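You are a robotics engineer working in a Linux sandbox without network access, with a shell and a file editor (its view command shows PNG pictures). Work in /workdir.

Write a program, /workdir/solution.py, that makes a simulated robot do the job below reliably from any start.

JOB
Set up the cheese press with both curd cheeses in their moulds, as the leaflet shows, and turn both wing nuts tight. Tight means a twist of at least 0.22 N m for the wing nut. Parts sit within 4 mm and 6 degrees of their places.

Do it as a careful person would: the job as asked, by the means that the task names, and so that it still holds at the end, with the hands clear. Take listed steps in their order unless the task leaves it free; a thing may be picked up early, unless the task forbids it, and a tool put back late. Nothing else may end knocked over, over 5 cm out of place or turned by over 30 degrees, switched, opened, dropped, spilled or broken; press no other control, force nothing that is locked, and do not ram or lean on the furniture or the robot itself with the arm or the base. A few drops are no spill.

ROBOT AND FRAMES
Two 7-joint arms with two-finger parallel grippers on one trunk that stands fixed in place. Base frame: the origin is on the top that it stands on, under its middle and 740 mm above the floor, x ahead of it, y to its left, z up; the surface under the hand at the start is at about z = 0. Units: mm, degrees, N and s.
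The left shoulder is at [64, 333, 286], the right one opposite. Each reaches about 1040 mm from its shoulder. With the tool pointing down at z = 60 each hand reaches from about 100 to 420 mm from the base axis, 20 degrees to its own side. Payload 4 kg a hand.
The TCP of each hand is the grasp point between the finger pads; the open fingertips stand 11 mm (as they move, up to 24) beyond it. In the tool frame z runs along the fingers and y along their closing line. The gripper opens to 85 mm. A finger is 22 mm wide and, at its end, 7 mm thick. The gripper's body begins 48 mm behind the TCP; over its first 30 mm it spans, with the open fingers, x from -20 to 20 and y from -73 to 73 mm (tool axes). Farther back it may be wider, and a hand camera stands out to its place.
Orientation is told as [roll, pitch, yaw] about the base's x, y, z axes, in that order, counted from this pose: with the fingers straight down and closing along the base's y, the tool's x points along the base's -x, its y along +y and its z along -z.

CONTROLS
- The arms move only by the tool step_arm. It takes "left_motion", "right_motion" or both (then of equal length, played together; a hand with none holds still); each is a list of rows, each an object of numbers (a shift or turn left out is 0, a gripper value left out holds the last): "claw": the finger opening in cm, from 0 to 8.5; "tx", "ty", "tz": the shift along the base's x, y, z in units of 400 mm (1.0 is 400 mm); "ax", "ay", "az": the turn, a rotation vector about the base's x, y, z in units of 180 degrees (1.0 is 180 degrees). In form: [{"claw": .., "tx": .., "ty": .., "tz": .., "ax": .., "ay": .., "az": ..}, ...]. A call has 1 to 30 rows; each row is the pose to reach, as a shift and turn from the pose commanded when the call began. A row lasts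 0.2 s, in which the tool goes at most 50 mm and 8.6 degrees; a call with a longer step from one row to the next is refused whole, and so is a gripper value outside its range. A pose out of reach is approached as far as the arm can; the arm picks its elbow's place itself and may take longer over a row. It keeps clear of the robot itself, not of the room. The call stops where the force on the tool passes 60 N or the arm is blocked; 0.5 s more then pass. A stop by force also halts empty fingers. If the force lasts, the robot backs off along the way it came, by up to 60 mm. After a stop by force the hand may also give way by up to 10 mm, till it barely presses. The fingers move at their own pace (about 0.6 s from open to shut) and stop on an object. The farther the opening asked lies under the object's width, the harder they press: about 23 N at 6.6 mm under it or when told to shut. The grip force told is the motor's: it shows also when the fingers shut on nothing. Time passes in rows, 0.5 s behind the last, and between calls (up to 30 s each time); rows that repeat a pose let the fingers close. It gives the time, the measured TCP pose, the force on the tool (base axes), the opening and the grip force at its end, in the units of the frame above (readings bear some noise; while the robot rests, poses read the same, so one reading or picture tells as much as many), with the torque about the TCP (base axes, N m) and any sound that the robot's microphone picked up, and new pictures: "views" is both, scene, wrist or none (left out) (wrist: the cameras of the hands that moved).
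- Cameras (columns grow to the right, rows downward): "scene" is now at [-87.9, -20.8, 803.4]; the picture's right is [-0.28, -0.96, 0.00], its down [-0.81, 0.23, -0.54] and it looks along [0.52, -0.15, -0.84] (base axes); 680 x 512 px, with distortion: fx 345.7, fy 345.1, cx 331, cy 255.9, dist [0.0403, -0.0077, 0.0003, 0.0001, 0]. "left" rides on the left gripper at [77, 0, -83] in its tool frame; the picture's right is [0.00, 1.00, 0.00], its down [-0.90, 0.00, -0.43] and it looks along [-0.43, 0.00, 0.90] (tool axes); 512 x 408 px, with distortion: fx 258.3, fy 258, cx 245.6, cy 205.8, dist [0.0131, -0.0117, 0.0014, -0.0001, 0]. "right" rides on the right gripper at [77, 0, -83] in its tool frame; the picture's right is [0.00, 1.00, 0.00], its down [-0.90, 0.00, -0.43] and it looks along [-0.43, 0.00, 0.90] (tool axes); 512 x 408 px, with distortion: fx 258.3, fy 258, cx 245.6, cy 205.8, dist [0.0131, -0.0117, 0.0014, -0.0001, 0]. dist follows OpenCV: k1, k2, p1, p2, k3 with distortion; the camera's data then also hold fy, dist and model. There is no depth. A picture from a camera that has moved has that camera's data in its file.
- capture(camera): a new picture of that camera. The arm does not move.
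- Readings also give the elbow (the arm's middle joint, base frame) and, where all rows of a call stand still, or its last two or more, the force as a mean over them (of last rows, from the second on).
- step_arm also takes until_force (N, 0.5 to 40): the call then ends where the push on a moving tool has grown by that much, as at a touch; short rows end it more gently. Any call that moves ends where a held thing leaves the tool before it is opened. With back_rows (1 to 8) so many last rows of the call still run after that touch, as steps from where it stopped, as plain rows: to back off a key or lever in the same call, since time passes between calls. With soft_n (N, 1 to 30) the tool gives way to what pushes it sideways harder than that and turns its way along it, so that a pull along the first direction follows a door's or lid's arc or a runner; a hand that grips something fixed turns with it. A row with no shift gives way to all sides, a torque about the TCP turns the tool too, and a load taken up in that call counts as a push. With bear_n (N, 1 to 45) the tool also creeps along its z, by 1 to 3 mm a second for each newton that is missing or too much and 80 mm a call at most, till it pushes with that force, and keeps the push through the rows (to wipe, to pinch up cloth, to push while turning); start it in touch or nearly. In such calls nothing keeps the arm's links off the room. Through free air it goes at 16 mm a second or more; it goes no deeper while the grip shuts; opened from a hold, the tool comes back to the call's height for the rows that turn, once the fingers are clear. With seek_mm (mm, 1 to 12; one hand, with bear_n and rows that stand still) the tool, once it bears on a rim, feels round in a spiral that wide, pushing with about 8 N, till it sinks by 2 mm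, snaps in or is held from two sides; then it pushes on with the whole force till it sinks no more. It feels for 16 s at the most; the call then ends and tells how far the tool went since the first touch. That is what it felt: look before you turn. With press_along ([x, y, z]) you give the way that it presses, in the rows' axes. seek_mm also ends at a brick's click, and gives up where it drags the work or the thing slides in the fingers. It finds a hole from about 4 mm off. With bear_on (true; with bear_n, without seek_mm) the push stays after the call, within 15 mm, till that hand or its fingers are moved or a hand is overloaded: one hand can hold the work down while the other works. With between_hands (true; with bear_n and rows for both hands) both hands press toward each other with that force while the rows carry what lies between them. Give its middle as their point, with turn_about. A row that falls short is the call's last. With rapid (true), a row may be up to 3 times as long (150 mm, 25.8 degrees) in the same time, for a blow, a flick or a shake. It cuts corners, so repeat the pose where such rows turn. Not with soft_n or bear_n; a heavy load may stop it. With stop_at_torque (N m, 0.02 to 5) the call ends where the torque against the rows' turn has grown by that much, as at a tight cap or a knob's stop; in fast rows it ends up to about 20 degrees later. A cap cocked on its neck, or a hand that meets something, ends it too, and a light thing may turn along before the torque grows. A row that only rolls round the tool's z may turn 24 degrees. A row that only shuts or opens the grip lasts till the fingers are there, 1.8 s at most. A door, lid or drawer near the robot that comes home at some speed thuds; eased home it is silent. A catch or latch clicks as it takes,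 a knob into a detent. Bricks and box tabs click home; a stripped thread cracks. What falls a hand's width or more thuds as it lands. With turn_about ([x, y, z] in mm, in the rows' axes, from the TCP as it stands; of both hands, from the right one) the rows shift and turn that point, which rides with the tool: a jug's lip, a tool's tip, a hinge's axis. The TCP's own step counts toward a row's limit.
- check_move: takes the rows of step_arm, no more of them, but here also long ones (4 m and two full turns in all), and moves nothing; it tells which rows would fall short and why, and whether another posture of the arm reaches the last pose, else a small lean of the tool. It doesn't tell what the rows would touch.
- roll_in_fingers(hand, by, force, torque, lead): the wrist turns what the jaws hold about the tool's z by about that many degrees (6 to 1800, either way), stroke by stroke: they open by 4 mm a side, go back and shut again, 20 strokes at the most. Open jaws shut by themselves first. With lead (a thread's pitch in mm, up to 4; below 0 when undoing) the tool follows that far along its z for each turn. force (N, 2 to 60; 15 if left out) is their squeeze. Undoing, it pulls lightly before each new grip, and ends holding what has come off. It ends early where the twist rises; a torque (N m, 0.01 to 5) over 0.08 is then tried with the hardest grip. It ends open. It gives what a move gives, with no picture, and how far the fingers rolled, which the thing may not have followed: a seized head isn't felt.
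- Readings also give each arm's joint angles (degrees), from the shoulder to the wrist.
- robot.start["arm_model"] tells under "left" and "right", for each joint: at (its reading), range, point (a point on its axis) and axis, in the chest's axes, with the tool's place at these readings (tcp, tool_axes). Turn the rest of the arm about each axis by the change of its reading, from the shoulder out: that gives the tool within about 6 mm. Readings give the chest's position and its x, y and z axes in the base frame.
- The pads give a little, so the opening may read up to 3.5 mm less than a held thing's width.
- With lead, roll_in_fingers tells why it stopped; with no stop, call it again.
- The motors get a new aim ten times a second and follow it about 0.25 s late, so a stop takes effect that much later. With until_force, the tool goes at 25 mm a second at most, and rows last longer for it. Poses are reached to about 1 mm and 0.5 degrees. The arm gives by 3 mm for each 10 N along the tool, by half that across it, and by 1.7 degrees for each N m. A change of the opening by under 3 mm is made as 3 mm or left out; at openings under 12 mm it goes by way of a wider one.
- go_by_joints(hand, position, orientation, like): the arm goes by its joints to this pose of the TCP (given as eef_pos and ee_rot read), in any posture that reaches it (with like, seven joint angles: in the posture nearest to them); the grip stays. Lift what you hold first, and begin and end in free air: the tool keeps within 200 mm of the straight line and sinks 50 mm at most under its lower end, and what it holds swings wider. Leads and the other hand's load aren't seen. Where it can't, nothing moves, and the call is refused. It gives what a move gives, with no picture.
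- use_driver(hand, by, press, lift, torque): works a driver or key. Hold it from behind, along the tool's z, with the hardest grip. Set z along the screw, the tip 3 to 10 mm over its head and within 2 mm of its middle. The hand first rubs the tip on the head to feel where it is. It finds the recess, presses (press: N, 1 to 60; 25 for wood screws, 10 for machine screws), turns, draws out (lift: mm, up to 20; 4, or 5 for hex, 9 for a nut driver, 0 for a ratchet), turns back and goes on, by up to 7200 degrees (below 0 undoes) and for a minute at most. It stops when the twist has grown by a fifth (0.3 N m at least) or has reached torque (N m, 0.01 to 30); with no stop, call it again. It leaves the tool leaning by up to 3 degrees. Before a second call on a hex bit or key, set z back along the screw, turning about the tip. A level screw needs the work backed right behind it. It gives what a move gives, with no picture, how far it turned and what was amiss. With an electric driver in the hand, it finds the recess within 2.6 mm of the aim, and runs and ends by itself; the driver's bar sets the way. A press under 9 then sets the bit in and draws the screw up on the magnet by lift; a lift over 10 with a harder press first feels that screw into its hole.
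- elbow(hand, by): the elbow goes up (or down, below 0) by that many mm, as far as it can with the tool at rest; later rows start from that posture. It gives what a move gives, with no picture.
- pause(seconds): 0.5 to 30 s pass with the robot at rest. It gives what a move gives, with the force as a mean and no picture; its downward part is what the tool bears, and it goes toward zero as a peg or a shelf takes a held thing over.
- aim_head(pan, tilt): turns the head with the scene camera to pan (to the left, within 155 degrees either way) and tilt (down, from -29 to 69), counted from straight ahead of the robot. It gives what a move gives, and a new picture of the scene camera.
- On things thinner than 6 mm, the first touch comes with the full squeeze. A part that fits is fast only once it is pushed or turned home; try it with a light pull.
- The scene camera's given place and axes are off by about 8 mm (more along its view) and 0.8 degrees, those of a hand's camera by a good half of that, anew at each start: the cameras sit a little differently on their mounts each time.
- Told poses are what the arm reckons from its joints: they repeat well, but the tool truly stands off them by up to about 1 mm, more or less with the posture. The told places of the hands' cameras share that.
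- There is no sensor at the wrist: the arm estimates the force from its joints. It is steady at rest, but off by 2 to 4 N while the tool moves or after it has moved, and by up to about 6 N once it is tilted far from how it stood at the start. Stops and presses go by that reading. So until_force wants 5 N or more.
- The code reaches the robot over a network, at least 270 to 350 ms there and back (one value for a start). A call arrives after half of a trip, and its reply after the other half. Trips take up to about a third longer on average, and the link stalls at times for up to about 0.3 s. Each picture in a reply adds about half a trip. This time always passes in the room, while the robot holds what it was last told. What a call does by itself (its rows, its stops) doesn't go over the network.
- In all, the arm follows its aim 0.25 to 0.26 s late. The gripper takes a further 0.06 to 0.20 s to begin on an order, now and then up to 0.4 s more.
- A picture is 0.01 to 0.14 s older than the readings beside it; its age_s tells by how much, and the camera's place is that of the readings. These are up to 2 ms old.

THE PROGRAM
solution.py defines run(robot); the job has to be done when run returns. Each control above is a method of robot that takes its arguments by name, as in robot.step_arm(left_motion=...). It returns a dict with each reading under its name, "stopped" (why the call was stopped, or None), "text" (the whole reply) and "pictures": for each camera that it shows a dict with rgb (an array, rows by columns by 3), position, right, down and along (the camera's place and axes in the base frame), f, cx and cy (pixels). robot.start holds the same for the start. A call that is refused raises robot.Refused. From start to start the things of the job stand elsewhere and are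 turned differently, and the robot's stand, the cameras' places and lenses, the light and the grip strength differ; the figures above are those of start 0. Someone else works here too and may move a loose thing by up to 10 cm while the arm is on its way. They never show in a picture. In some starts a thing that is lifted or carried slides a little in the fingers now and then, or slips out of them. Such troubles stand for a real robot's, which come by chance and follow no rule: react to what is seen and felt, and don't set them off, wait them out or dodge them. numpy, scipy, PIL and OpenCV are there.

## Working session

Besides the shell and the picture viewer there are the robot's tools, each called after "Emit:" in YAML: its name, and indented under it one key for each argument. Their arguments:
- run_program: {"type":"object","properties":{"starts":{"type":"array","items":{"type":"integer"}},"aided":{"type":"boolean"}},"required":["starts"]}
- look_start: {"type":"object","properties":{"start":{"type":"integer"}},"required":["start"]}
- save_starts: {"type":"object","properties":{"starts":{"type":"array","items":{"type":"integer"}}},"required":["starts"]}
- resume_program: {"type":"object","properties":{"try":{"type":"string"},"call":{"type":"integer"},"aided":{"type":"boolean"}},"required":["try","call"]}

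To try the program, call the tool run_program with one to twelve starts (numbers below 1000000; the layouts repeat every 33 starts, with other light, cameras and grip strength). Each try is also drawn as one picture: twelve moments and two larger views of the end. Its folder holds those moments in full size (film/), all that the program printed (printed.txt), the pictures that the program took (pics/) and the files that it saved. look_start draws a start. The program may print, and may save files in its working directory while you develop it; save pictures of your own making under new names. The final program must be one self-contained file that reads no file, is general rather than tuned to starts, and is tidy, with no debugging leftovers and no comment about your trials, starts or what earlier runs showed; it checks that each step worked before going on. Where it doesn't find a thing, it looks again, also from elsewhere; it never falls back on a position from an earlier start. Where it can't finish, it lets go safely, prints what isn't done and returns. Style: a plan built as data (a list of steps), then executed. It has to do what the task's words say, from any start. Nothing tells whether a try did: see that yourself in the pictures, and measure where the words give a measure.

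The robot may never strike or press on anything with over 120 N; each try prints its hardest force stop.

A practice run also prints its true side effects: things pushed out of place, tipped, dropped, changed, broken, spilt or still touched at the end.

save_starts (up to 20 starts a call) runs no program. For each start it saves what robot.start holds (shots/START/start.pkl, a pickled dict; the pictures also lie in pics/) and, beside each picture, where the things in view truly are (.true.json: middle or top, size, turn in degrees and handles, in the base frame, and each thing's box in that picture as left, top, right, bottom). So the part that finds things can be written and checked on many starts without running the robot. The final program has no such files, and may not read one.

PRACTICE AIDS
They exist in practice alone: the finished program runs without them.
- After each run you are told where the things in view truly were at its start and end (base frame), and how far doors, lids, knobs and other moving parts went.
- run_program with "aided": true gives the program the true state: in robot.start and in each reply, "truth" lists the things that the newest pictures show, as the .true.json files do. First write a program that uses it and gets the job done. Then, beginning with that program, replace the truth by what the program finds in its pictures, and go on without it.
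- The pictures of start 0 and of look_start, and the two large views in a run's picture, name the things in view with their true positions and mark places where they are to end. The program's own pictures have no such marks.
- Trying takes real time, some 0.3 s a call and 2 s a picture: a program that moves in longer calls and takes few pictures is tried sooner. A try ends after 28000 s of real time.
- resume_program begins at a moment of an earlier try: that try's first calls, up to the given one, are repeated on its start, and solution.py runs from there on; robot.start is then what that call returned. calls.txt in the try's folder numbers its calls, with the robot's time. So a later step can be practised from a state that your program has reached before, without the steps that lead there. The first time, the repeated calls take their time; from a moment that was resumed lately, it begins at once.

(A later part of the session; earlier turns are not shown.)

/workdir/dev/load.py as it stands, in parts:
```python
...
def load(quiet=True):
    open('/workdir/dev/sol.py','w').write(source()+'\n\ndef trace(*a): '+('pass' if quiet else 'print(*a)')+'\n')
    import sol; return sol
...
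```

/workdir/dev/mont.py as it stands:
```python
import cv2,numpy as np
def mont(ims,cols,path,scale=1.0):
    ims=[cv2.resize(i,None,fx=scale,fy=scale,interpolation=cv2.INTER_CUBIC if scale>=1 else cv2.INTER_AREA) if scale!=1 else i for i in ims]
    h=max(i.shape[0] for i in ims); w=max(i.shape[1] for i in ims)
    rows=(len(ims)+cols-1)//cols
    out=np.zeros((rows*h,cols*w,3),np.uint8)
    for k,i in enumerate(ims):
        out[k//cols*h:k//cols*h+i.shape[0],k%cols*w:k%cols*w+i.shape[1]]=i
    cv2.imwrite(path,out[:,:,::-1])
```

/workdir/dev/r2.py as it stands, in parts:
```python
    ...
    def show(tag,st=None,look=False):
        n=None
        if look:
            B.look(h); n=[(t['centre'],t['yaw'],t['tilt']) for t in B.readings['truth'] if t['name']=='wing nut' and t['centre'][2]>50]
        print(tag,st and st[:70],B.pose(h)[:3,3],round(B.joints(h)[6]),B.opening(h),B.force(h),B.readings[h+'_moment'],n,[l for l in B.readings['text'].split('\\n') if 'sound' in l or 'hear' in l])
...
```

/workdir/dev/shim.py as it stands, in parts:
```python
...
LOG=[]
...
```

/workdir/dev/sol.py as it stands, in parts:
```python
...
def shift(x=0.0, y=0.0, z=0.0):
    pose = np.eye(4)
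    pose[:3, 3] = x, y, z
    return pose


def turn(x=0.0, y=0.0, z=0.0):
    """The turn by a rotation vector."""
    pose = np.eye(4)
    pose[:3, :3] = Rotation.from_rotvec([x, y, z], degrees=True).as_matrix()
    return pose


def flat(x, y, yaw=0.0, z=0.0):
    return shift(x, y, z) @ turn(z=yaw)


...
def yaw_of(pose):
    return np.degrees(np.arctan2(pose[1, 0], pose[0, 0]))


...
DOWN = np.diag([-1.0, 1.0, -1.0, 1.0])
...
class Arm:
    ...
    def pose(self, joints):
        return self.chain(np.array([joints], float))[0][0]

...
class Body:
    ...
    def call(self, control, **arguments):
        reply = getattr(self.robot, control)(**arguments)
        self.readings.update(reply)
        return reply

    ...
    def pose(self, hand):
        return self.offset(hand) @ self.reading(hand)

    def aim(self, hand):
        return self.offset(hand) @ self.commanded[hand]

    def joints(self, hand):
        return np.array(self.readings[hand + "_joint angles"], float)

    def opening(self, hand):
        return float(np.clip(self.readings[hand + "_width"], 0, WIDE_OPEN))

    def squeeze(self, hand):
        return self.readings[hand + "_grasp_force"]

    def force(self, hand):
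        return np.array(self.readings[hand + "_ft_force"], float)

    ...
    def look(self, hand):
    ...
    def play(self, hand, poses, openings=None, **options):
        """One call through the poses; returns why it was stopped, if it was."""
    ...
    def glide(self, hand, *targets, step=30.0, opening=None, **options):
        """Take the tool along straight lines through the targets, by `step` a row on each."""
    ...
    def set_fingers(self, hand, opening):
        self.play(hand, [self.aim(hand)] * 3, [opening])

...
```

```bash
cd /workdir; cat src/g_job.py; cat dev/r2.py dev/shim.py dev/r1.py dev/load.py
```

```text
# ------------------------------------------------------------------ the job

@dataclass(frozen=True)
class Seat:
    """Where a kind of part belongs in the press."""
    host: str           # the part that guides it there
    span: float         # its distance from the middle of the press
    height: float       # of its foot over the table
    entry: float        # the height at which its foot meets the guide
    look: tuple         # from where it is lined up: aside of the seat and over the entry


SEATS = {
    "tray": Seat("base", 0, 24, 34, (0, 55)),
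    "mould": Seat("tray", RING_SPAN, 28, 42, (0, 45)),
    "cheese": Seat("mould", RING_SPAN, 28, 76, (0, 45)),
    "follower": Seat("mould", RING_SPAN, 62, 76, (0, 45)),
    "wooden bar": Seat("base", 0, 90, POST_TOP, (28, 12)),
    "spring": Seat("base", POST_SPAN, 106, POST_TOP, (20, 12)),
    "red bar": Seat("base", 0, 130, POST_TOP, (25, 12)),
    "wing nut": Seat("base", POST_SPAN, POST_TOP, POST_TOP, (18, 12)),
}
PITCHES = (0, 15, 30, 45)


def grasps(kind, pitch):
    """Tool poses in a part's frame; a pitched hand leans away from its camera."""
    grip, lean = GRIPS[kind], np.radians(pitch)
    inward = 5 - 11 * np.cos(lean) if pitch else 0
    tool = shift(inward, 0, grip.tips + 11 * np.sin(lean)) @ turn(y=pitch) @ DOWN @ shift(z=-tip_reach(grip.width))
    return [shift(*spot) @ tool for spot in grip.spots]


def turns_of(kind):
    return [turn(z=angle) for angle in (ANY_TURN if kind in ROUND else HALF_TURNS)]


@dataclass
class Transfer:
    """A way to take a part to its goal."""
    cost: float
    hand: str
    grasp: np.ndarray
    lane: Lane


class Job:
    def __init__(self, robot):
        self.body = Body(robot)
        self.loose, self.press, self.walls = [], {}, []
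        self.rests, self.calibrated, self.hand, self.held = {}, set(), None, None

    # -------------------------------------------------------------- what is known

    @property
    def base(self):
        return self.press["base", 0]

    def things(self, *without):
        return [thing for thing in (*self.press.values(), *self.loose) if thing not in (self.held, *without)]

    def space(self, hand, *without, rested=False):
        """The room of one arm, with the other arm as it stands or at rest."""
        idle = other(hand)
        return Space(self.body.arms[hand], [solid for thing in self.things(*without) for solid in thing.solids]
                     + self.walls, MAST + self.body.solids(idle, self.rests[idle] if rested else None))

    def host(self, kind, side):
        return self.press.get((SEATS[kind].host, side)) or self.press[SEATS[kind].host, 0]

    def seat(self, kind, side):
        seat, host = SEATS[kind], self.host(kind, side)
        pose = host.pose if host.kind == "mould" else host.pose @ shift(side * seat.span)
        return flat(*pose[:2, 3], yaw_of(pose), seat.height)

    # -------------------------------------------------------------- going about

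    def travel(self, hand, joints, load=None):
        body = self.body
        route = self.space(hand).route(body.joints(hand), joints, body.opening(hand), load)
        if route is None:
            raise Trouble(f"the {hand} arm has no clear way")
        for posture in route:
            stopped = body.swing(hand, posture)
            if stopped:
                raise Trouble(f"the {hand} arm was stopped: {stopped}")

    def choose_rests(self):
        """For each arm a folded posture, turned outward as far as the wall allows."""
        for hand, side in zip(HANDS, (1, -1)):
            arm = self.body.arms[hand]
            joints = arm.signs * [(side * swing, -5, 0, 100, 0, 85, 0) for swing in (85, 100, 70, 120, 140, 160, 50)]
            gaps = Space(arm, self.walls, MAST).gap(joints, WIDE_OPEN)
            self.rests[hand] = joints[np.argmax(gaps)]

    def rest(self, hand):
        if np.abs(self.body.joints(hand) - self.rests[hand])[:6].max() > 10:
            self.travel(hand, np.r_[self.rests[hand][:6], self.body.joints(hand)[6]])

    def use(self, hand):
        """Make this the working hand."""
        self.rest(other(hand))
        self.hand = hand
        if hand not in self.calibrated:
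            self.calibrate(hand)

    # -------------------------------------------------------------- measuring

    def calibrate(self, hand):
        """Find how the hand's camera truly sits, from views of the base all round."""
        body, views, seen = self.body, [], []
        sense = -1 if body.joints(hand)[6] > 0 else 1
        for roll, distance, aside in ((-135, 290, 30), (-45, 350, -30), (45, 290, 30), (135, 350, -30)):
            middle = shift(*self.base.pose[:3, 3] + (0, 0, 60))
            for lean in (0, 15, 30, 45):
                toward = self.body.arms[hand].shoulder - middle[:3, 3]
                axis = unit(np.cross((0, 0, 1), toward))
                tools = np.array([middle @ turn(*lean * axis) @ turn(z=yaw) @ shift(-20, aside, distance - 125) @ DOWN
                                  for yaw in range(0, 360, 10)])
                lanes = [lane for lane in self.space(hand).lanes(tools[:, None], WIDE_OPEN, body.joints(hand), 20)
                         if abs(lane.joints[6] - sense * roll) < 20]
                if lanes:
                    self.travel(hand, lanes[0].joints)
                    views.append(body.look(hand))
                    pose = self.base.pose
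                    outline = Outline(views[-1], self.base)
                    poses = spread_out(pose, 14, 2, (-2, 0, 2))
                    found = Thing("base", poses[outline.match(poses).argmax()])
                    found.pose = refine(views[-1], [found], [], (5, 5, 10, 1, 1, 1), reaches=(8, 6, 4, 3, 2)) @ found.pose
                    seen.append(found.pose)
                    break
        body.mounts[hand], self.base.pose, fit = find_mount(views, seen)
        trace("calibrated", hand, difference(np.eye(4), body.mounts[hand]), fit)
        self.calibrated.add(hand)

    def sight(self, view, thing, reach=12):
        """Measure a loose thing afresh; tells whether it is about where it was thought to be."""
        others = self.things(thing)
        turns = (0,) if thing.kind in ROUND else (-20, -10, 0, 10, 20) if thing.kind == "wing nut" else (-3, -1.5, 0, 1.5, 3)
        starts = [thing.pose]
        if thing.kind == "cheese":
            x, y = thing.pose[:2, 3]
            starts += [flat(x, y), flat(x, y, z=10)] + [flat(x, y, yaw, 7) @ turn(y=17) for yaw in range(0, 360, 45)]
        best, match = None, 0
        for start in starts:
            found = Thing(thing.kind, start)
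            poses = spread_out(start, reach, max(reach / 10, 1), turns)
            found.pose = poses[Outline(view, found, others).match(poses).argmax()]
            spread = (3, 3, 3, 6, 6, 0.01) if thing.kind == "cheese" else (3, 3, 0.3, 0.01, 0.01, 0.01 if thing.kind in ROUND else 3)
            found.pose = refine(view, [found], others, spread) @ found.pose
            score = Outline(view, found, others).match(found.pose)
            if score > match:
                best, match = found.pose, score
        trace("sight", thing.kind, match, best is not None and difference(thing.pose, best))
        if match > 0.25:
            thing.pose = best
        return match > 0.25

    def sight_press(self, view, host=None):
        """Measure the press as a whole, then the part that is to guide the next one."""
        parts, near = list(self.press.values()), [*self.loose]
        outline = Outline(view, self.base, self.things(self.base))
        poses = spread_out(self.base.pose, 4, 1)
        move = poses[outline.match(poses).argmax()] @ inverse(self.base.pose)
        for part in parts:
            part.pose = move @ part.pose
        move = refine(view, parts, near, (2, 2, 0.5, 0.02, 0.02, 1))
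        for part in parts:
            part.pose = move @ part.pose
        trace("press", Outline(view, self.base, parts[1:] + near).match(self.base.pose), self.base.pose[:3, 3], yaw_of(self.base.pose))
        if host is not None and host is not self.base:
            near += [part for part in parts if part is not host]
            move = refine(view, [host], near, (1, 1, 0.1, 0.01, 0.01, 0.5))
            trace("host", host.kind, difference(host.pose, move @ host.pose))
            host.pose = move @ host.pose

    def sight_held(self, view, grasp):
        """The tool's pose in the frame of the part that it holds."""
        part = self.held
        part.pose = view.tool @ inverse(grasp)
        pinch = view.tool @ shift(z=tip_reach(GRIPS[part.kind].width) - 6)
        poses = np.array([pinch @ shift(x, 0, z) @ turn(y=pitch) @ inverse(pinch) @ part.pose
                          for x in range(-6, 7) for z in (-2, 0, 2, 4, 6) for pitch in (-6, -3, 0, 3, 6)])
        matches = Outline(view, part).match(poses)
        matches -= 0.004 * length(poses[:, :3, 3] - part.pose[:3, 3])
        part.pose = poses[matches.argmax()]
        part.pose = refine(view, [part], [], (2, 1, 1.5, 1, 3, 0.01 if part.kind in ROUND else 1), pinch) @ part.pose
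        found = inverse(part.pose) @ view.tool
        trace("held", part.kind, Outline(view, part).match(part.pose), difference(inverse(grasp), inverse(found)))
        return found

    # -------------------------------------------------------------- planning a transfer

    def pick_lanes(self, hand, part, grasp):
        """Ways down to a part: the pose to look from, one just over it, and the grasp."""
        tools = [part.pose @ spin @ grasp for spin in turns_of(part.kind)]
        ways = np.array([(shift(z=25) @ tool @ shift(z=55 / tool[2, 2]), shift(z=25) @ tool, tool) for tool in tools])
        return self.space(hand, part, rested=True).lanes(ways, GRIPS[part.kind].width + 18, self.body.joints(hand))

    def seat_lanes(self, hand, kind, side, grasp):
        """Ways down to a seat: the pose to look from, the entry, and the lowest pose."""
        seat, pose, ways = SEATS[kind], self.seat(kind, side), []
        for angle in ANY_TURN if side else HALF_TURNS:
            tool = pose @ turn(z=angle) @ grasp
            entry = shift(z=seat.entry - seat.height) @ tool
            lowest = entry @ shift(z=20) if kind == "cheese" else tool
            for way in SIDES if seat.look[0] else (0,):
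                look = shift(z=seat.look[1]) @ entry @ shift(y=way * seat.look[0])
                ways.append((shift(z=POST_TOP + 12 - seat.entry - seat.look[1]) @ look, look, entry, lowest))
        inner = [thing for (name, place), thing in self.press.items() if place == side and side]
        space = self.space(hand, *inner, rested=True)
        return space.lanes(np.array(ways), GRIPS[kind].width + 10, self.body.joints(hand))

    def transfer(self, part, side):
        options = []
        for pitch in PITCHES[:1] if part.kind == "wing nut" else PITCHES:
            for hand in HANDS:
                for grasp in grasps(part.kind, pitch):
                    picks = self.pick_lanes(hand, part, grasp)
                    seats = picks and self.seat_lanes(hand, part.kind, side, grasp)
                    if seats:
                        cost = picks[0].cost + seats[0].cost + pitch / 15 + 0.4 * (hand != self.hand)
                        options.append(Transfer(cost, hand, grasp, picks[0]))
            if options and min(option.cost for option in options) < 3 + pitch / 15:
                break
        return min(options, key=lambda option: option.cost, default=None)

    # -------------------------------------------------------------- picking and placing

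    def pick(self, part, plan):
        body, hand, grip = self.body, plan.hand, GRIPS[part.kind]
        self.use(hand)
        self.travel(hand, plan.lane.joints)
        tool = plan.lane.tools[-1]
        part.pose = tool @ inverse(plan.grasp)
        for reach, height in ((12, 25), (3, 0)):
            if not self.sight(body.look(hand), part, reach):
                raise Trouble(f"the {part.kind} is not where it was")
            goal = part.pose @ plan.grasp
            if height:
                body.glide(hand, shift(z=height) @ goal, step=15, opening=grip.width + 18)
        stopped = body.glide(hand, shift(z=20) @ goal, goal, step=4, until_force=8)
        trace("down", stopped, difference(goal, body.pose(hand)))
        grasp = inverse(part.pose) @ body.pose(hand)
        grasp[1, 3] = plan.grasp[1, 3]
        before = body.force(hand)
        body.set_fingers(hand, grip.asked)
        trace("closed", body.opening(hand), body.squeeze(hand), body.force(hand) - before)
        self.held = part
        grasp = self.sight_held(body.look(hand), grasp)
        body.glide(hand, shift(z=25) @ goal, shift(z=25) @ goal @ shift(z=55 / goal[2, 2]), step=(8, 20))
        trace("lifted", body.opening(hand), body.squeeze(hand), body.force(hand) - before)
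        return grasp

    def place(self, side, grasp):
        body, hand, part = self.body, self.hand, self.held
        kind, seat, grip = part.kind, SEATS[part.kind], GRIPS[part.kind]
        lane = self.seat_lanes(hand, kind, side, grasp)[0]
        spin = inverse(self.seat(kind, side)) @ lane.tools[2] @ inverse(grasp)
        spin = turn(z=yaw_of(spin))
        self.travel(hand, lane.joints, carry(inverse(grasp), part_skin(kind)))
        if seat.entry < POST_TOP:
            self.sight_press(body.look(hand))
            body.glide(hand, shift(z=seat.entry - seat.height + seat.look[1]) @ self.seat(kind, side) @ spin @ grasp, step=12)
        view = body.look(hand)
        trace("carried", body.opening(hand), body.squeeze(hand))
        grasp = self.sight_held(view, grasp)
        self.sight_press(view, self.host(kind, side))
        goal = self.seat(kind, side) @ spin @ grasp
        entry = shift(z=seat.entry - seat.height) @ goal
        body.glide(hand, shift(z=8) @ entry, step=12)
        view = body.look(hand)
        self.sight_held(view, grasp)
        before = body.force(hand)
        if kind == "cheese":
            goal = shift(z=2 - grip.tips) @ entry
            stopped = body.glide(hand, goal, step=1.5, until_force=7)
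        elif kind == "wing nut":
            stopped = body.glide(hand, shift(z=-6) @ goal, step=1.2, until_force=7)
        else:
            stopped = body.glide(hand, shift(z=-5) @ entry, shift(z=4) @ goal, shift(z=-4) @ goal, step=(1.2, 5, 1.2), until_force=7)
        trace("inserted", kind, stopped and stopped[:20], difference(goal, body.pose(hand)), body.force(hand) - before)
        if kind == "wing nut":
            raise Trouble("nut on the post")
        if body.pose(hand)[2, 3] - goal[2, 3] > 3:
            raise Trouble(f"the {kind} jams")
        body.set_fingers(hand, grip.width + 10)
        self.held = None
        self.loose.remove(part)
        part.pose = self.seat(kind, side)
        self.press[kind, side] = part
        body.glide(hand, shift(z=10) @ entry, lane.tools[1], step=(10, 25))
        body.set_fingers(hand, WIDE_OPEN)
        view = body.look(hand)
        move = refine(view, [part], self.things(part), (2, 2, 1, 0.5, 0.5, 0.01 if kind in ROUND else 1), reaches=(5, 3, 2))
        trace("seated", kind, Outline(view, part, self.things(part)).match(move @ part.pose), difference(part.pose, move @ part.pose))
        part.pose = flat(*(move @ part.pose)[:2, 3], yaw_of(move @ part.pose), seat.height)
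        body.glide(hand, lane.tools[0], step=25)

    def put(self, kind, side):
        plans = [(plan.cost, index, part, plan) for index, part in enumerate(self.loose) if part.kind == kind
                 for plan in [self.transfer(part, side)] if plan]
        if not plans:
            raise Trouble(f"no hand can take the {kind} to the press")
        _, _, part, plan = min(plans)
        trace("PUT", kind, side, plan.hand, plan.cost, lean_of(plan.grasp))
        self.place(side, self.pick(part, plan))


PLAN = [("tray", 0), ("mould", -1), ("mould", 1), ("cheese", -1), ("cheese", 1), ("follower", -1), ("follower", 1),
        ("wooden bar", 0), ("spring", -1), ("spring", 1), ("red bar", 0), ("wing nut", -1)]

EXTRA={'arm_model': {'left': {'at': [5.63, 18.59, -29.89, 83.5, 9.26, 80.34, 144.27], 'range': [[-175.0, 175.0], [-126.0, 126.0], [-175.0, 175.0], [2.0, 145.0], [-175.0, 175.0], [-117.0, 117.0], [-175.0, 175.0]], 'point': [[60.0, 330.0, -128.3], [60.5, 335.3, 0.0], [127.9, 335.1, 199.4], [191.1, 323.3, 399.9], [354.2, 198.0, 366.0], [438.9, 136.8, 348.3], [438.8, 136.6, 180.8]], 'axis': [[0.0, 0.0, -1.0], [0.0981, 0.9952, 0.0], [0.3172, -0.0313, 0.9478], [0.5552, 0.8164, -0.1588], [0.7998, -0.5764, -0.1673], [0.5847, 0.8113, -0.0002], [0.0003, -0.0004, -1.0]], 'slides': [False, False, False, False, False, False, False], 'tcp': [438.9, 136.5, 38.8], 'tool_axes': [[-1.0, 0.0009, -0.0003], [0.0009, 1.0, -0.0004], [0.0003, -0.0004, -1.0]]}, 'right': {'at': [-38.51, 29.45, -75.78, 81.22, 28.58, 90.63, 145.16], 'range': [[-175.0, 175.0], [-126.0, 126.0], [-175.0, 175.0], [2.0, 145.0], [-175.0, 175.0], [-117.0, 117.0], [-175.0, 175.0]], 'point': [[60.0, -330.0, -128.3], [56.7, -334.2, 0.0], [133.6, -403.6, 183.2], [211.3, -463.4, 369.5], [379.1, -339.7, 375.3], [465.9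, -279.1, 376.8], [466.4, -278.9, 209.3]], 'axis': [[0.0, 0.0, 1.0], [0.6226, 0.7825, 0.0], [-0.3847, 0.3061, -0.8708], [-0.5077, 0.7177, 0.4766], [-0.8206, -0.5714, -0.0135], [-0.5714, 0.8206, -0.002], [-0.0032, 0.0001, 1.0]], 'slides': [False, False, False, False, False, False, False], 'tcp': [466.8, -279.0, 67.3], 'tool_axes': [[-1.0, -0.0002, -0.0032], [-0.0002, 1.0, -0.0001], [0.0032, -0.0001, -1.0]]}}}
def run(robot):
    global JOB
    print([k for k in robot.start if 'left' not in k and 'right' not in k])
    robot.start.update(EXTRA)
    JOB=job=Job(robot); B=job.body; h='left'
    def show(tag,st=None,look=False):
        n=None
        if look:
            B.look(h); n=[(t['centre'],t['yaw'],t['tilt']) for t in B.readings['truth'] if t['name']=='wing nut' and t['centre'][2]>50]
        print(tag,st and st[:70],B.pose(h)[:3,3],round(B.joints(h)[6]),B.opening(h),B.force(h),B.readings[h+'_moment'],n,[l for l in B.readings['text'].split('\\n') if 'sound' in l or 'hear' in l])
    show('start',look=True)
    p=B.aim(h); tip=p@shift(z=20); p=flat(*tip[:2,3],yaw_of(p@DOWN),tip[2,3]+20)@DOWN
    show('level',B.glide(h,p,step=2))
    show('down',B.glide(h,shift(z=-12)@p,step=1,until_force=7),True)
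    for k in range(7):
        n=min(8,int((abs(B.joints(h)[6]-B.arms[h].signs[6]*170))//22.5)) if k==0 else 8
        p=B.aim(h)
        show('turn',B.play(h,[p@turn(z=22.5*(i+1)) for i in range(8)],bear_n=4) if k<4 else B.play(h,[p@turn(z=22.5*(i+1)) for i in range(8)],stop_at_torque=0.2),True)
        B.set_fingers(h,62); p=B.aim(h)
        show('back',B.play(h,[p@turn(z=-22.5*(i+1)) for i in range(8)]),k<2)
        B.set_fingers(h,0); show('shut')
    pickle.dump(LOG,open('log.pkl','wb'))


import pickle,time as _time,traceback
np.set_printoptions(precision=2,suppress=True,linewidth=200)
JOB=None; TRACE=open('trace.txt','w')
def trace(*a):
    print(f"{JOB.body.readings['time']:.0f}" if JOB else '',*[f'{x:.2f}' if isinstance(x,(float,np.floating)) else np.array(x) if isinstance(x,list) else x for x in a],flush=True,file=TRACE)
NAMES={'cheese press base':'base','whey tray':'tray','wooden press bar':'wooden bar','red top bar':'red bar','cheese mould':'mould','curd cheese':'cheese','wooden follower':'follower','press spring':'spring','wing nut':'wing nut','curd board':'board','cheese press leaflet':'leaflet'}
def true_things(truth):
    return [Thing(NAMES[t['name']],flat(*t['centre'][:2],t['yaw'],max(0,t['foot_top_z'][0]))) for t in truth]
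LOG=[]
_look=Body.look
def look(self,hand):
    v=_look(self,hand); p=dict(self.readings['pictures'][hand]); p['rgb']=cv2.imencode('.png',p['rgb'])[1]
    LOG.append(dict(hand=hand,pic=p,truth=self.readings.get('truth'),mount=self.mounts[hand],held=JOB.held and JOB.held.kind,things=[(t.kind,t.pose) for t in JOB.things()],readings={k:x for k,x in self.readings.items() if k not in('pictures','text','truth','arm_model')}))
    trace('picture',len(LOG)-1)
    for t in self.readings.get('truth') or []:
        if NAMES[t['name']]==LOG[-1]['held'] and length(t['centre']-v.tool[:3,3])<70: trace('  truly held',carry(inverse(v.tool),np.array(t['centre'])),t['tilt'],t['yaw'])
    return v
Body.look=look
def from_truth(job,truth):
    T=true_things(truth); job.press={('base',0):[t for t in T if t.kind=='base'][0]}; job.loose=[t for t in T if t.kind!='base']
    leaf=[t for t in T if t.kind=='leaflet'][0]; job.walls=[block((-1000,1000),(120,300),(0,900),leaf.pose)]; job.choose_rests()
def run(robot):
    global JOB
    JOB=job=Job(robot); from_truth(job,robot.start['truth'])
    try:
        for kind,side in PLAN:
            for attempt in range(3):
                try: job.put(kind,side); break
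                except Trouble as e:
                    trace('TROUBLE',e); print(kind,e)
                    if 'not where' not in str(e): raise
                    job.body.glide(job.hand,shift(z=100)@job.body.aim(job.hand)); job.body.look(job.hand)
                    for n in true_things(job.body.readings['truth']):
                        if n.kind==kind and n.pose[2,3]<15:
                            m=min((t for t in job.loose if t.kind==kind),key=lambda t:apart(t.pose,n.pose)); m.pose=n.pose
    except Exception: print(traceback.format_exc()[-300:])
    pickle.dump(LOG,open('log.pkl','wb'))
    pickle.dump(dict(mounts=job.body.mounts,press={k:t.pose for k,t in job.press.items()},loose=[(t.kind,t.pose) for t in job.loose],hand=job.hand,commanded=job.body.commanded,offsets=job.body.offsets),open('state.pkl','wb'))
import glob,os,re
def source(): return ''.join(open(f).read() for f in sorted(glob.glob('/workdir/src/[a-y]_*.py')))
def load(quiet=True):
    open('/workdir/dev/sol.py','w').write(source()+'\n\ndef trace(*a): '+('pass' if quiet else 'print(*a)')+'\n')
    import sol; return sol
def build(*names):
    open('/workdir/solution.py','w').write(source()+''.join(open('/workdir/dev/'+n+'.py').read() for n in ('shim',*names)))
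if __name__=='__main__':
    import sys; build(*sys.argv[1:])
```

```bash
cd /workdir/dev; python3 - <<'E'
s=open('r2.py').read()
i=s.index("    for k in range(7):")
s=s[:i]+'''    for k in range(8):
        n=min(8,int((172-B.joints(h)[6])//22.5))
        p=B.aim(h); rows=[p@turn(z=22.5*(i+1)) for i in range(n)]
        show('turn',B.play(h,rows,bear_n=4) if k<5 else B.play(h,rows,stop_at_torque=0.2),True)
        B.set_fingers(h,62); p=B.aim(h)
        show('back',B.play(h,[p@turn(z=-22.5*(i+1)) for i in range(8)]),k<2)
        B.set_fingers(h,0); show('shut')
    pickle.dump(LOG,open('log.pkl','wb'))
'''
open('r2.py','w').write(s)
E
python3 load.py r2; tail -5 ../runs/009_start21/calls.txt; ls ../runs
```

```text
246 513.2 s go_by_joints
247 513.6 s capture
248 515.1 s step_arm
249 515.4 s capture
250 518.8 s step_arm
003_start0
004_start1
005_start12
006_start12
006_start21
006_start27
007_start12
008_start12
008_start21
008_start27
009_start12
009_start21
009_start27
```

Emit:
resume_program:
  try: "009_start21"
  call: 250
  aided: true

```text
start 21: the program ran to its end; ended at 627 s after 46 calls; force stops 0; side effects: gal nut1 is still touched; picture: runs/010_start21/film.png
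truly, at the start (base frame, mm): cheese press base middle [375.0, -136.0, 80.0], turned 175.0 degrees; whey tray middle [298.0, 205.0, 9.0], turned 0.0 degrees; wooden press bar middle [295.0, -366.0, 8.0], turned -106.0 degrees; red top bar middle [545.0, -393.0, 6.0], turned -101.0 degrees; cheese mould middle [469.0, 156.0, 24.0], turned -78.0 degrees; curd cheese middle [415.0, -432.0, 27.0], turned -49.0 degrees; wooden follower middle [560.0, 297.0, 14.0], turned 137.0 degrees; press spring middle [445.0, -497.0, 12.0], turned 135.0 degrees; cheese mould middle [558.0, 20.0, 24.0], turned 152.0 degrees; curd cheese middle [649.0, -434.0, 17.0], turned -167.0 degrees; wooden follower middle [405.0, 19.0, 14.0], turned 147.0 degrees; press spring middle [401.0, -526.0, 12.0], turned 73.0 degrees; wing nut middle [468.0, 264.0, 9.0], turned -84.0 degrees; wing nut middle [543.0, 181.0, 9.0], turned 139.0 degrees; curd board middle [400.0, -365.0, 5.0], turned -90.0 degrees; cheese press leaflet middle [749.0, -74.0, 133.0], turned -90.0 degrees
truly, at the end (base frame, mm): cheese press base middle [376.0, -135.0, 80.0], turned 175.0 degrees; whey tray middle [376.0, -134.0, 33.0], turned -5.0 degrees; wooden press bar middle [376.0, -135.0, 99.0], turned -5.0 degrees; red top bar middle [376.0, -134.0, 137.0], turned -5.0 degrees; cheese mould middle [337.0, -131.0, 52.0], turned -125.0 degrees; wooden follower middle [336.0, -132.0, 80.0], turned 55.0 degrees; cheese mould middle [418.0, -137.0, 52.0], turned 146.0 degrees; curd cheese middle [649.0, -434.0, 17.0], turned -167.0 degrees; wooden follower middle [418.0, -137.0, 46.0], turned 156.0 degrees; wing nut middle [478.0, -143.0, 158.0], turned -141.0 degrees; cheese press leaflet middle [749.0, -74.0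, 133.0], turned -90.0 degrees; curd board middle [400.0, -365.0, 5.0], turned -90.0 degrees
9.83] 144 16.8 [-2.9  4.3  3.5] [-0.21, -0.34, -0.08] [([478.0, -143.0, 162.0], 1.0, 0)] []
back None [ 477.11 -143.35  179.07] -6 62.8 [0.7 0.4 0.7] [-0.11, 0.03, -0.16] [([478.0, -143.0, 162.0], 1.0, 0)] []
shut None [ 477.11 -142.85  178.57] -6 16.8 [0.8 2.4 0.8] [-0.05, -0.03, -0.16] None []
turn None [ 476.89 -142.91  177.81] 137 16.4 [-0.7  3.2  4.4] [-0.11, -0.14, -0.04] [([478.0, -143.0, 162.0], -156.0, 0)] []
back None [ 477.05 -143.09  176.83] -26 61.6 [-0.6  0.4  0.7] [-0.05, -0.28, -0.2] [([478.0, -143.0, 162.0], -156.0, 0)] []
shut None [ 476.95 -142.89  176.63] -26 16.4 [-0.3  1.5  0.8] [0.03, -0.18, -0.15] None []
turn None [ 477.08 -142.7   175.96] 138 16.8 [-1.4  4.6  4.7] [-0.12, -0.06, -0.07] [([478.0, -143.0, 161.0], 25.0, 0)] []
back None [ 477.08 -143.5   175.06] -24 62.4 [0.3 0.6 0.9] [-0.16, -0.05, -0.01] None []
shut None [ 477.08 -142.9   174.86] -24 16.8 [0.  3.  0.3] [-0.13, 0.02, -0.04] None []
turn None [ 476.87 -142.87  173.8 ] 141 16.8 [-1.1  3.5  3.3] [0.0, -0.01, -0.12] [([478.0, -143.0, 160.0], -155.0, 0)] []
back None [ 476.77 -143.47  172.4 ] -26 62.4 [1.3 0.5 1.4] [-0.11, -0.02, -0.17] None []
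shut None [ 477.07 -142.57  172.9 ] -26 16.4 [0.  2.5 1.5] [-0.03, -0.05, -0.13] None []
turn None [ 477.02 -142.88  172.35] 138 16.4 [-0.6  3.1  3.8] [0.11, 0.0, -0.16] [([478.0, -143.0, 160.0], 24.0, 0)] []
back None [ 476.92 -142.88  170.85] -26 62.4 [0.6 0.7 1.1] [-0.1, -0.03, -0.16] None []
shut None [ 477.42 -142.98  170.65] -26 16.4 [-0.2  1.6  1. ] [-0.07, -0.1, -0.19] None []
turn stopped in row 8 (left hand): the torque grew by the amount asked; the [ 477.08 -142.93  170.42] 92 16.4 [0.5 0.3 1.1] [-0.07, 0.06, -0.09] [([478.0, -143.0, 159.0], -141.0, 0)] []
back None [ 475.98 -143.83  170.62] -40 62.4 [-0.4  0.4  2. ] [0.01, -0.1, -0.09] None []
shut None [ 476.28 -143.33  170.42] -40 16.4 [-0.5  0.6  2.3] [0.05, -0.1, -0.09] None []
turn None [ 477.79 -142.62  169.89] 89 16.8 [1.6 1.6 1.3] [-0.21, -0.25, -0.1] [([478.0, -143.0, 159.0], 40.0, 0)] []
back None [ 476.19 -143.42  170.09] -40 62.0 [0.5 0.8 0.4] [-0.09, -0.09, -0.1] None []
shut None [ 476.59 -142.92  170.29] -40 16.8 [ 0.6 -0.1  1. ] [-0.05, -0.12, -0.08] None []
turn None [ 477.56 -142.55  169.98] 89 16.8 [ 2.3 -1.3  0.7] [-0.2, -0.17, -0.11] [([478.0, -143.0, 158.0], -140.0, 0)] []
back None [ 476.46 -143.25  170.18] -40 62.0 [0.8 1.  1.1] [-0.09, 0.06, -0.02] None []
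shut None [ 476.66 -143.15  170.38] -40 16.8 [1.2 0.1 1.2] [-0.13, 0.05, -0.04] None []
```

```bash
cd /workdir; cat runs/010_start21/printed.txt | cut -c1-260 | head -14; ls runs/010_start21 runs/010_start21/pics; tail -50 runs/010_start21/calls.txt | awk '{printf "%s %s %s; ", $1,$2,$4}'
```

```text
['stopped', 'text', 'time', 'chest position', 'chest axes', 'head pan, tilt', 'truth', 'pictures', 'arm_model']
start None [ 476.78 -144.15  181.1 ] 61 18.0 [-0.5  0.4  2.2] [-0.04, -0.19, -0.09] [([478.0, -143.0, 164.0], 72.0, 3)] []
level None [ 477.08 -143.05  180.6 ] 62 18.0 [0.2 1.1 0.1] [0.1, -0.25, -0.08] None []
down stopped in row 7 (left hand): the force on the tool changed by as much [ 476.98 -143.8   180.37] 62 18.0 [-0.3  1.1  2. ] [-0.11, -0.17, -0.04] [([478.0, -143.0, 162.0], 74.0, 0)] []
turn None [ 477.68 -142.64  179.83] 144 16.8 [-2.9  4.3  3.5] [-0.21, -0.34, -0.08] [([478.0, -143.0, 162.0], 1.0, 0)] []
back None [ 477.11 -143.35  179.07] -6 62.8 [0.7 0.4 0.7] [-0.11, 0.03, -0.16] [([478.0, -143.0, 162.0], 1.0, 0)] []
shut None [ 477.11 -142.85  178.57] -6 16.8 [0.8 2.4 0.8] [-0.05, -0.03, -0.16] None []
turn None [ 476.89 -142.91  177.81] 137 16.4 [-0.7  3.2  4.4] [-0.11, -0.14, -0.04] [([478.0, -143.0, 162.0], -156.0, 0)] []
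back None [ 477.05 -143.09  176.83] -26 61.6 [-0.6  0.4  0.7] [-0.05, -0.28, -0.2] [([478.0, -143.0, 162.0], -156.0, 0)] []
shut None [ 476.95 -142.89  176.63] -26 16.4 [-0.3  1.5  0.8] [0.03, -0.18, -0.15] None []
turn None [ 477.08 -142.7   175.96] 138 16.8 [-1.4  4.6  4.7] [-0.12, -0.06, -0.07] [([478.0, -143.0, 161.0], 25.0, 0)] []
back None [ 477.08 -143.5   175.06] -24 62.4 [0.3 0.6 0.9] [-0.16, -0.05, -0.01] None []
shut None [ 477.08 -142.9   174.86] -24 16.8 [0.  3.  0.3] [-0.13, 0.02, -0.04] None []
turn None [ 476.87 -142.87  173.8 ] 141 16.8 [-1.1  3.5  3.3] [0.0, -0.01, -0.12] [([478.0, -143.0, 160.0], -155.0, 0)] []
runs/010_start21:
calls.txt
film
film.png
log.pkl
pics
printed.txt
solution.py
trace.txt

runs/010_start21/pics:
293_left.json
293_left.png
296_left.json
296_left.png
298_left.json
298_left.png
301_left.json
301_left.png
305_left.json
305_left.png
308_left.json
308_left.png
311_left.json
311_left.png
317_left.json
317_left.png
322_left.json
322_left.png
327_left.json
327_left.png
333_left.json
333_left.png
338_left.json
338_left.png
247 513.6 capture; 248 515.1 step_arm; 249 515.4 capture; 250 518.8 step_arm; 251 519.1 capture; 252 520.3 step_arm; 253 522.5 step_arm; 254 522.9 capture; 255 526.3 step_arm; 256 526.6 capture; 257 529.3 step_arm; 258 532.8 step_arm; 259 533.3 capture; 260 535.5 step_arm; 261 540.5 step_arm; 262 540.8 capture; 263 543.2 step_arm; 264 547.1 step_arm; 265 547.4 capture; 266 549.3 step_arm; 267 554.8 step_arm; 268 555.3 capture; 269 557.6 step_arm; 270 561.4 step_arm; 271 563.6 step_arm; 272 569.2 step_arm; 273 569.5 capture; 274 571.5 step_arm; 275 575.4 step_arm; 276 577.9 step_arm; 277 583.4 step_arm; 278 583.8 capture; 279 586.2 step_arm; 280 590.1 step_arm; 281 592.1 step_arm; 282 596.6 step_arm; 283 597.0 capture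; 284 599.2 step_arm; 285 602.5 step_arm; 286 604.5 step_arm; 287 608.3 step_arm; 288 608.7 capture; 289 610.7 step_arm; 290 613.9 step_arm; 291 616.0 step_arm; 292 619.8 step_arm; 293 620.1 capture; 294 622.1 step_arm; 295 625.3 step_arm; 296 627.3 step_arm; 
```

View /workdir/runs/010_start21/film.png

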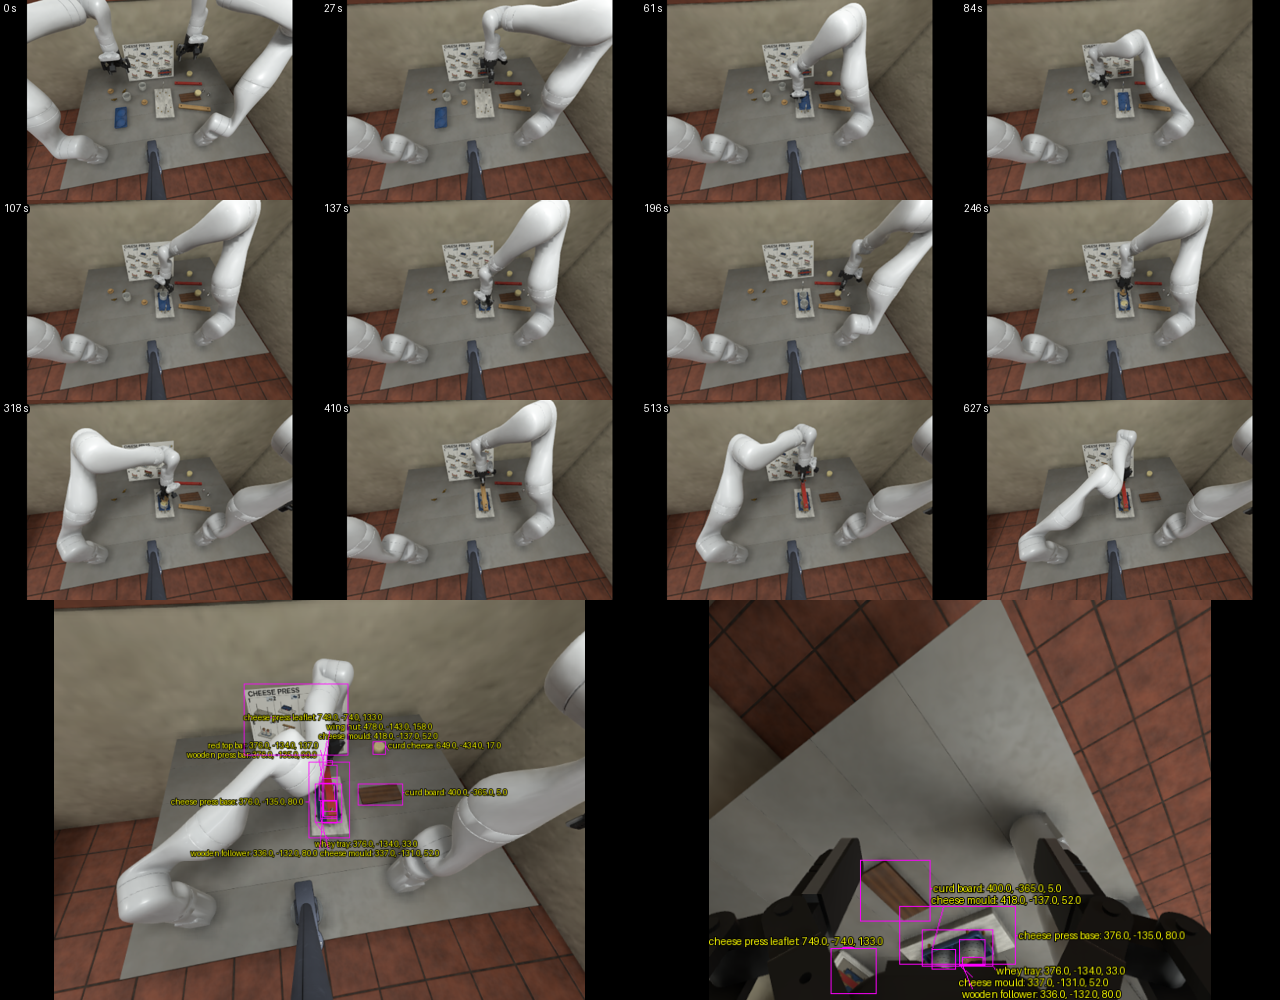

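```bash
cd /workdir; python3 - <<'E'
import pickle,numpy as np
L=pickle.load(open('runs/010_start21/log.pkl','rb'))
for l in L:
    r=l['readings']; print(r['time'],r['left_joint angles'],r['left_elbow'],r['left_ee_rot'])
E
python3 - <<'E'
import sys; sys.path.insert(0,'/workdir/dev')
from mont import mont
import glob,cv2
f=sorted(glob.glob('/workdir/runs/010_start21/pics/*.png'))
from PIL import Image
ims=[Image.open(x).convert('RGB') for x in (f[0],f[3],f[6],f[11])]
W=Image.new('RGB',(1024,816))
for i,m in enumerate(ims): W.paste(m,((i%2)*512,(i//2)*408))
W.save('/workdir/v/nut.png')
E
```

```text
518.8 [50.2, 52.0, 1.4, 47.9, 1.3, 81.9, 61.2] [275.9, 78.2, 544.0] [0.5, -3.0, 69.3]
522.5 [48.8, 50.3, 0.2, 51.6, 0.1, 78.1, 62.1] [276.9, 90.0, 555.0] [-0.1, -0.3, 69.2]
526.3 [40.8, 51.7, -20.2, 51.6, 16.1, 78.7, 143.9] [313.0, 119.1, 548.0] [0.0, -0.2, -20.7]
532.8 [68.5, 56.8, 55.4, 53.8, -43.6, 86.2, -6.1] [197.9, 3.1, 512.3] [0.0, 0.4, 159.3]
540.5 [55.3, 50.6, 17.3, 52.5, -13.5, 78.6, 137.1] [250.0, 65.0, 552.1] [0.1, 0.0, 1.5]
547.1 [69.8, 59.3, 62.3, 53.2, -49.5, 89.4, -26.5] [194.0, -8.7, 495.9] [-0.2, -0.1, -178.2]
554.8 [56.6, 50.6, 20.2, 53.3, -15.6, 78.0, 138.0] [245.0, 60.8, 550.9] [-0.1, -0.3, 1.8]
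569.2 [59.0, 51.3, 26.7, 53.8, -21.0, 78.6, 141.1] [234.8, 49.9, 547.1] [-0.3, -0.1, 1.6]
583.4 [56.3, 51.1, 19.9, 53.0, -15.7, 78.3, 138.4] [247.0, 59.9, 548.3] [0.1, 0.1, 1.4]
596.6 [29.8, 60.6, -57.2, 51.9, 47.5, 86.0, 92.3] [380.0, 156.0, 497.0] [-0.1, -0.2, 16.3]
608.3 [28.2, 63.9, -67.0, 51.9, 56.4, 89.7, 89.1] [394.9, 161.1, 476.0] [-0.1, -0.6, 16.3]
619.8 [28.1, 63.9, -67.0, 52.0, 56.2, 89.5, 89.4] [395.1, 161.0, 476.2] [-0.2, -0.4, 16.0]
```

View /workdir/v/nut.png

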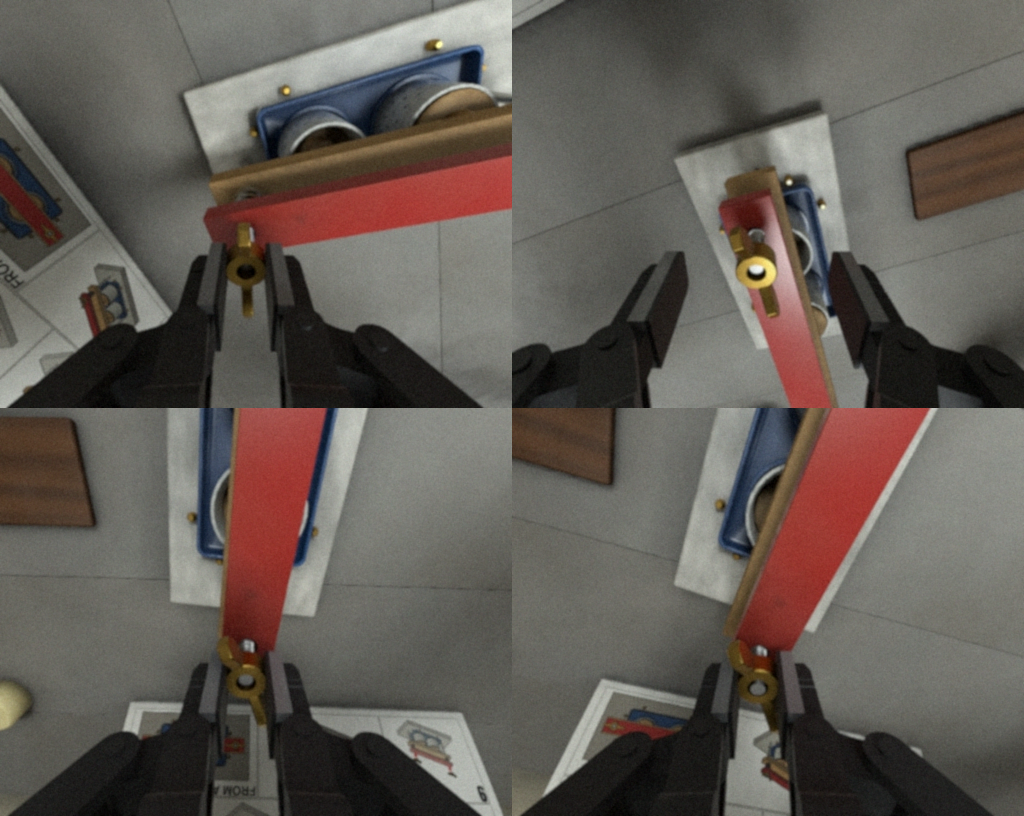

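```bash
cd /workdir/dev; python3 - <<'E'
s=open('r2.py').read()
i=s.index("    def show(")
s=s[:i]+'''    def show(tag,st=None,look=False):
        n=None
        if look:
            B.look(h); n=[(t['centre'][2],t['yaw'],t['tilt']) for t in B.readings['truth'] if t['name'] in('wing nut','red top bar','wooden press bar') and t['centre'][2]>50]
        print(tag,st and st[:70],B.pose(h)[:3,3],round(yaw_of(B.pose(h))),B.joints(h)[[2,6]],B.opening(h),B.squeeze(h),B.force(h),B.readings[h+'_moment'][2],n,[l for l in B.readings['text'].split('\\\\n') if 'sound' in l or 'hear' in l])
    show('start',look=True)
    print([t for t in B.readings['truth'] if t['name']=='wing nut'])
    p=flat(477,-143,yaw_of(B.aim(h)@DOWN),170.3)@DOWN; B.glide(h,p)
    for k in range(22):
        p=B.aim(h); rows=[shift(z=-0.625*(i+1)/8)@p@turn(z=22.5*(i+1)) for i in range(8)]
        st=B.play(h,rows,stop_at_torque=0.4)
        show('turn',st,True)
        if st:
            B.call('pause',seconds=1); show('pause')
            q=B.aim(h); show('ease',B.play(h,[q@turn(z=-15)]),True)
            stops=globals().get('STOPS',0)+1; globals()['STOPS']=stops
            if stops>2: break
        B.set_fingers(h,62); q=B.aim(h)
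        B.glide(h,shift(z=-0.625)@p if not st else q@turn(z=-90),*([q@turn(z=-170)] if st else [])) if st else B.play(h,[q@turn(z=-22.5*(i+1)) for i in range(8)])
        B.set_fingers(h,0)
        if st: show('shut')
    pickle.dump(LOG,open('log.pkl','wb'))
'''
open('r3.py','w').write(s)
E
python3 load.py r3
```

```text
(no output)
```

Emit:
resume_program:
  try: "010_start21"
  call: 296
  aided: true

```text
start 21: the program ran to its end; ended at 712 s after 43 calls; force stops 0; side effects: gal nut1 is still touched; picture: runs/011_start21/film.png
truly, at the start (base frame, mm): cheese press base middle [375.0, -136.0, 80.0], turned 175.0 degrees; whey tray middle [298.0, 205.0, 9.0], turned 0.0 degrees; wooden press bar middle [295.0, -366.0, 8.0], turned -106.0 degrees; red top bar middle [545.0, -393.0, 6.0], turned -101.0 degrees; cheese mould middle [469.0, 156.0, 24.0], turned -78.0 degrees; curd cheese middle [415.0, -432.0, 27.0], turned -49.0 degrees; wooden follower middle [560.0, 297.0, 14.0], turned 137.0 degrees; press spring middle [445.0, -497.0, 12.0], turned 135.0 degrees; cheese mould middle [558.0, 20.0, 24.0], turned 152.0 degrees; curd cheese middle [649.0, -434.0, 17.0], turned -167.0 degrees; wooden follower middle [405.0, 19.0, 14.0], turned 147.0 degrees; press spring middle [401.0, -526.0, 12.0], turned 73.0 degrees; wing nut middle [468.0, 264.0, 9.0], turned -84.0 degrees; wing nut middle [543.0, 181.0, 9.0], turned 139.0 degrees; curd board middle [400.0, -365.0, 5.0], turned -90.0 degrees; cheese press leaflet middle [749.0, -74.0, 133.0], turned -90.0 degrees
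truly, at the end (base frame, mm): cheese press base middle [376.0, -135.0, 80.0], turned 175.0 degrees; whey tray middle [376.0, -134.0, 33.0], turned -5.0 degrees; wooden press bar middle [376.0, -135.0, 99.0], turned -5.0 degrees; red top bar middle [376.0, -134.0, 137.0], turned -5.0 degrees; cheese mould middle [337.0, -131.0, 52.0], turned -125.0 degrees; wooden follower middle [336.0, -132.0, 80.0], turned 55.0 degrees; cheese mould middle [418.0, -137.0, 52.0], turned 146.0 degrees; curd cheese middle [649.0, -434.0, 17.0], turned -167.0 degrees; wooden follower middle [418.0, -137.0, 46.0], turned 156.0 degrees; press spring middle [477.0, -143.0, 111.0], turned 120.0 degrees; wing nut middle [478.0, -143.0, 155.0], turned 74.0 degrees; cheese press leaflet middle [749.0, -74.0, 133.0], turned -90.0 degrees; curd board middle [400.0, -365.0, 5.0], turned -90.0 degrees
  170.53] 16 [ 63.5 -40.2] 16.8 21.7 [1.2 0.1 1.2] -0.04 [(99.0, -5.0, 5), (137.0, -5.0, 5), (158.0, -141.0, 0)] []
[{'name': 'wing nut', 'centre': [468.0, 264.0, 9.0], 'size': [46.0, 18.0, 18.0], 'yaw': -84.0, 'tilt': 0, 'foot_top_z': [0.0, 18.0]}, {'name': 'wing nut', 'centre': [478.0, -143.0, 158.0], 'size': [46.0, 18.0, 18.0], 'yaw': -141.0, 'tilt': 0, 'foot_top_z': [149.0, 167.0]}]
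turn None [ 477.92 -142.77  170.08] -164 [-66.9  89.8] 16.8 21.7 [ 1.6 -0.3  0.9] -0.13 [(99.0, -5.0, 5), (137.0, -5.0, 5), (157.0, 39.0, 0)] []
turn None [ 477.99 -142.88  169.77] -164 [-66.9  89.7] 16.8 21.9 [-1.9  2.2  3. ] -0.01 [(99.0, -5.0, 5), (137.0, -5.0, 5), (157.0, -141.0, 0)] []
turn None [ 477.53 -142.92  168.59] -164 [-67.2  89.5] 16.8 21.5 [-2.7  0.5  1.2] -0.04 [(99.0, -5.0, 5), (137.0, -5.0, 5), (156.0, 39.0, 0)] []
turn None [ 477.23 -142.93  168.14] -164 [-67.2  89.2] 16.8 21.3 [-1.7 -0.1  0.2] -0.09 [(99.0, -5.0, 5), (137.0, -5.0, 5), (155.0, -140.0, 0)] []
turn stopped in row 8 (left hand): the torque grew by the amount asked; the [ 478.11 -142.51  167.67] -150 [-58.6  78.6] 17.6 21.7 [-2.1  2.4  1.2] 0.25 [(99.0, -5.0, 5), (137.0, -5.0, 5), (155.0, 59.0, 0)] []
pause None [ 478.01 -142.51  167.67] -150 [-58.5  78.7] 17.6 22.6 [-0.1  2.5  0.8] 0.25 None []
ease None [ 476.96 -143.01  167.17] -136 [-48.1  68.3] 17.2 22.0 [0.7 0.9 0.7] -0.16 [(99.0, -5.0, 5), (137.0, -5.0, 5), (155.0, 59.0, 0)] []
shut None [ 477.66 -142.71  167.77] 34 [-14.5 -88.5] 16.8 21.7 [-0.5  2.1  1.5] -0.1 None []
turn stopped in row 1 (left hand): the torque grew by the amount asked; the [ 477.23 -143.01  167.46] 30 [-16.8 -85.5] 17.6 21.9 [0.1 0.8 0.4] 0.09 [(99.0, -5.0, 5), (137.0, -5.0, 5), (155.0, 59.0, 0)] []
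pause None [ 477.23 -143.01  167.46] 30 [-16.9 -85.4] 17.6 21.7 [-0.4 -0.4  0.6] 0.1 None []
ease None [ 477.23 -142.9   167.05] 44 [ -6.2 -94.8] 17.2 21.6 [1.2 0.2 1.3] -0.42 [(99.0, -5.0, 5), (137.0, -5.0, 5), (155.0, 59.0, 0)] []
shut None [ 475.43 -142.2   167.45] 159 [ 100.2 -175.3] 46.0 22.2 [-0.6  3.   3.6] -0.26 None []
turn stopped in row 4 (left hand): the held thing left the tool; the comman [ 477.18 -142.49  166.13] 84 [  54.4 -110.8] 16.8 22.0 [-0.5  1.8  1.3] -0.06 [(99.0, -5.0, 5), (137.0, -5.0, 5), (155.0, 66.0, 0)] []
pause None [ 477.18 -142.49  166.13] 84 [  54.4 -111. ] 16.8 22.2 [-0.5  0.7  1.1] -0.05 None []
ease None [ 477.08 -142.26  166.22] 99 [  64.8 -121.8] 16.8 21.8 [0.1 1.9 1. ] -0.35 [(99.0, -5.0, 5), (137.0, -5.0, 5), (155.0, 74.0, 0)] []
```

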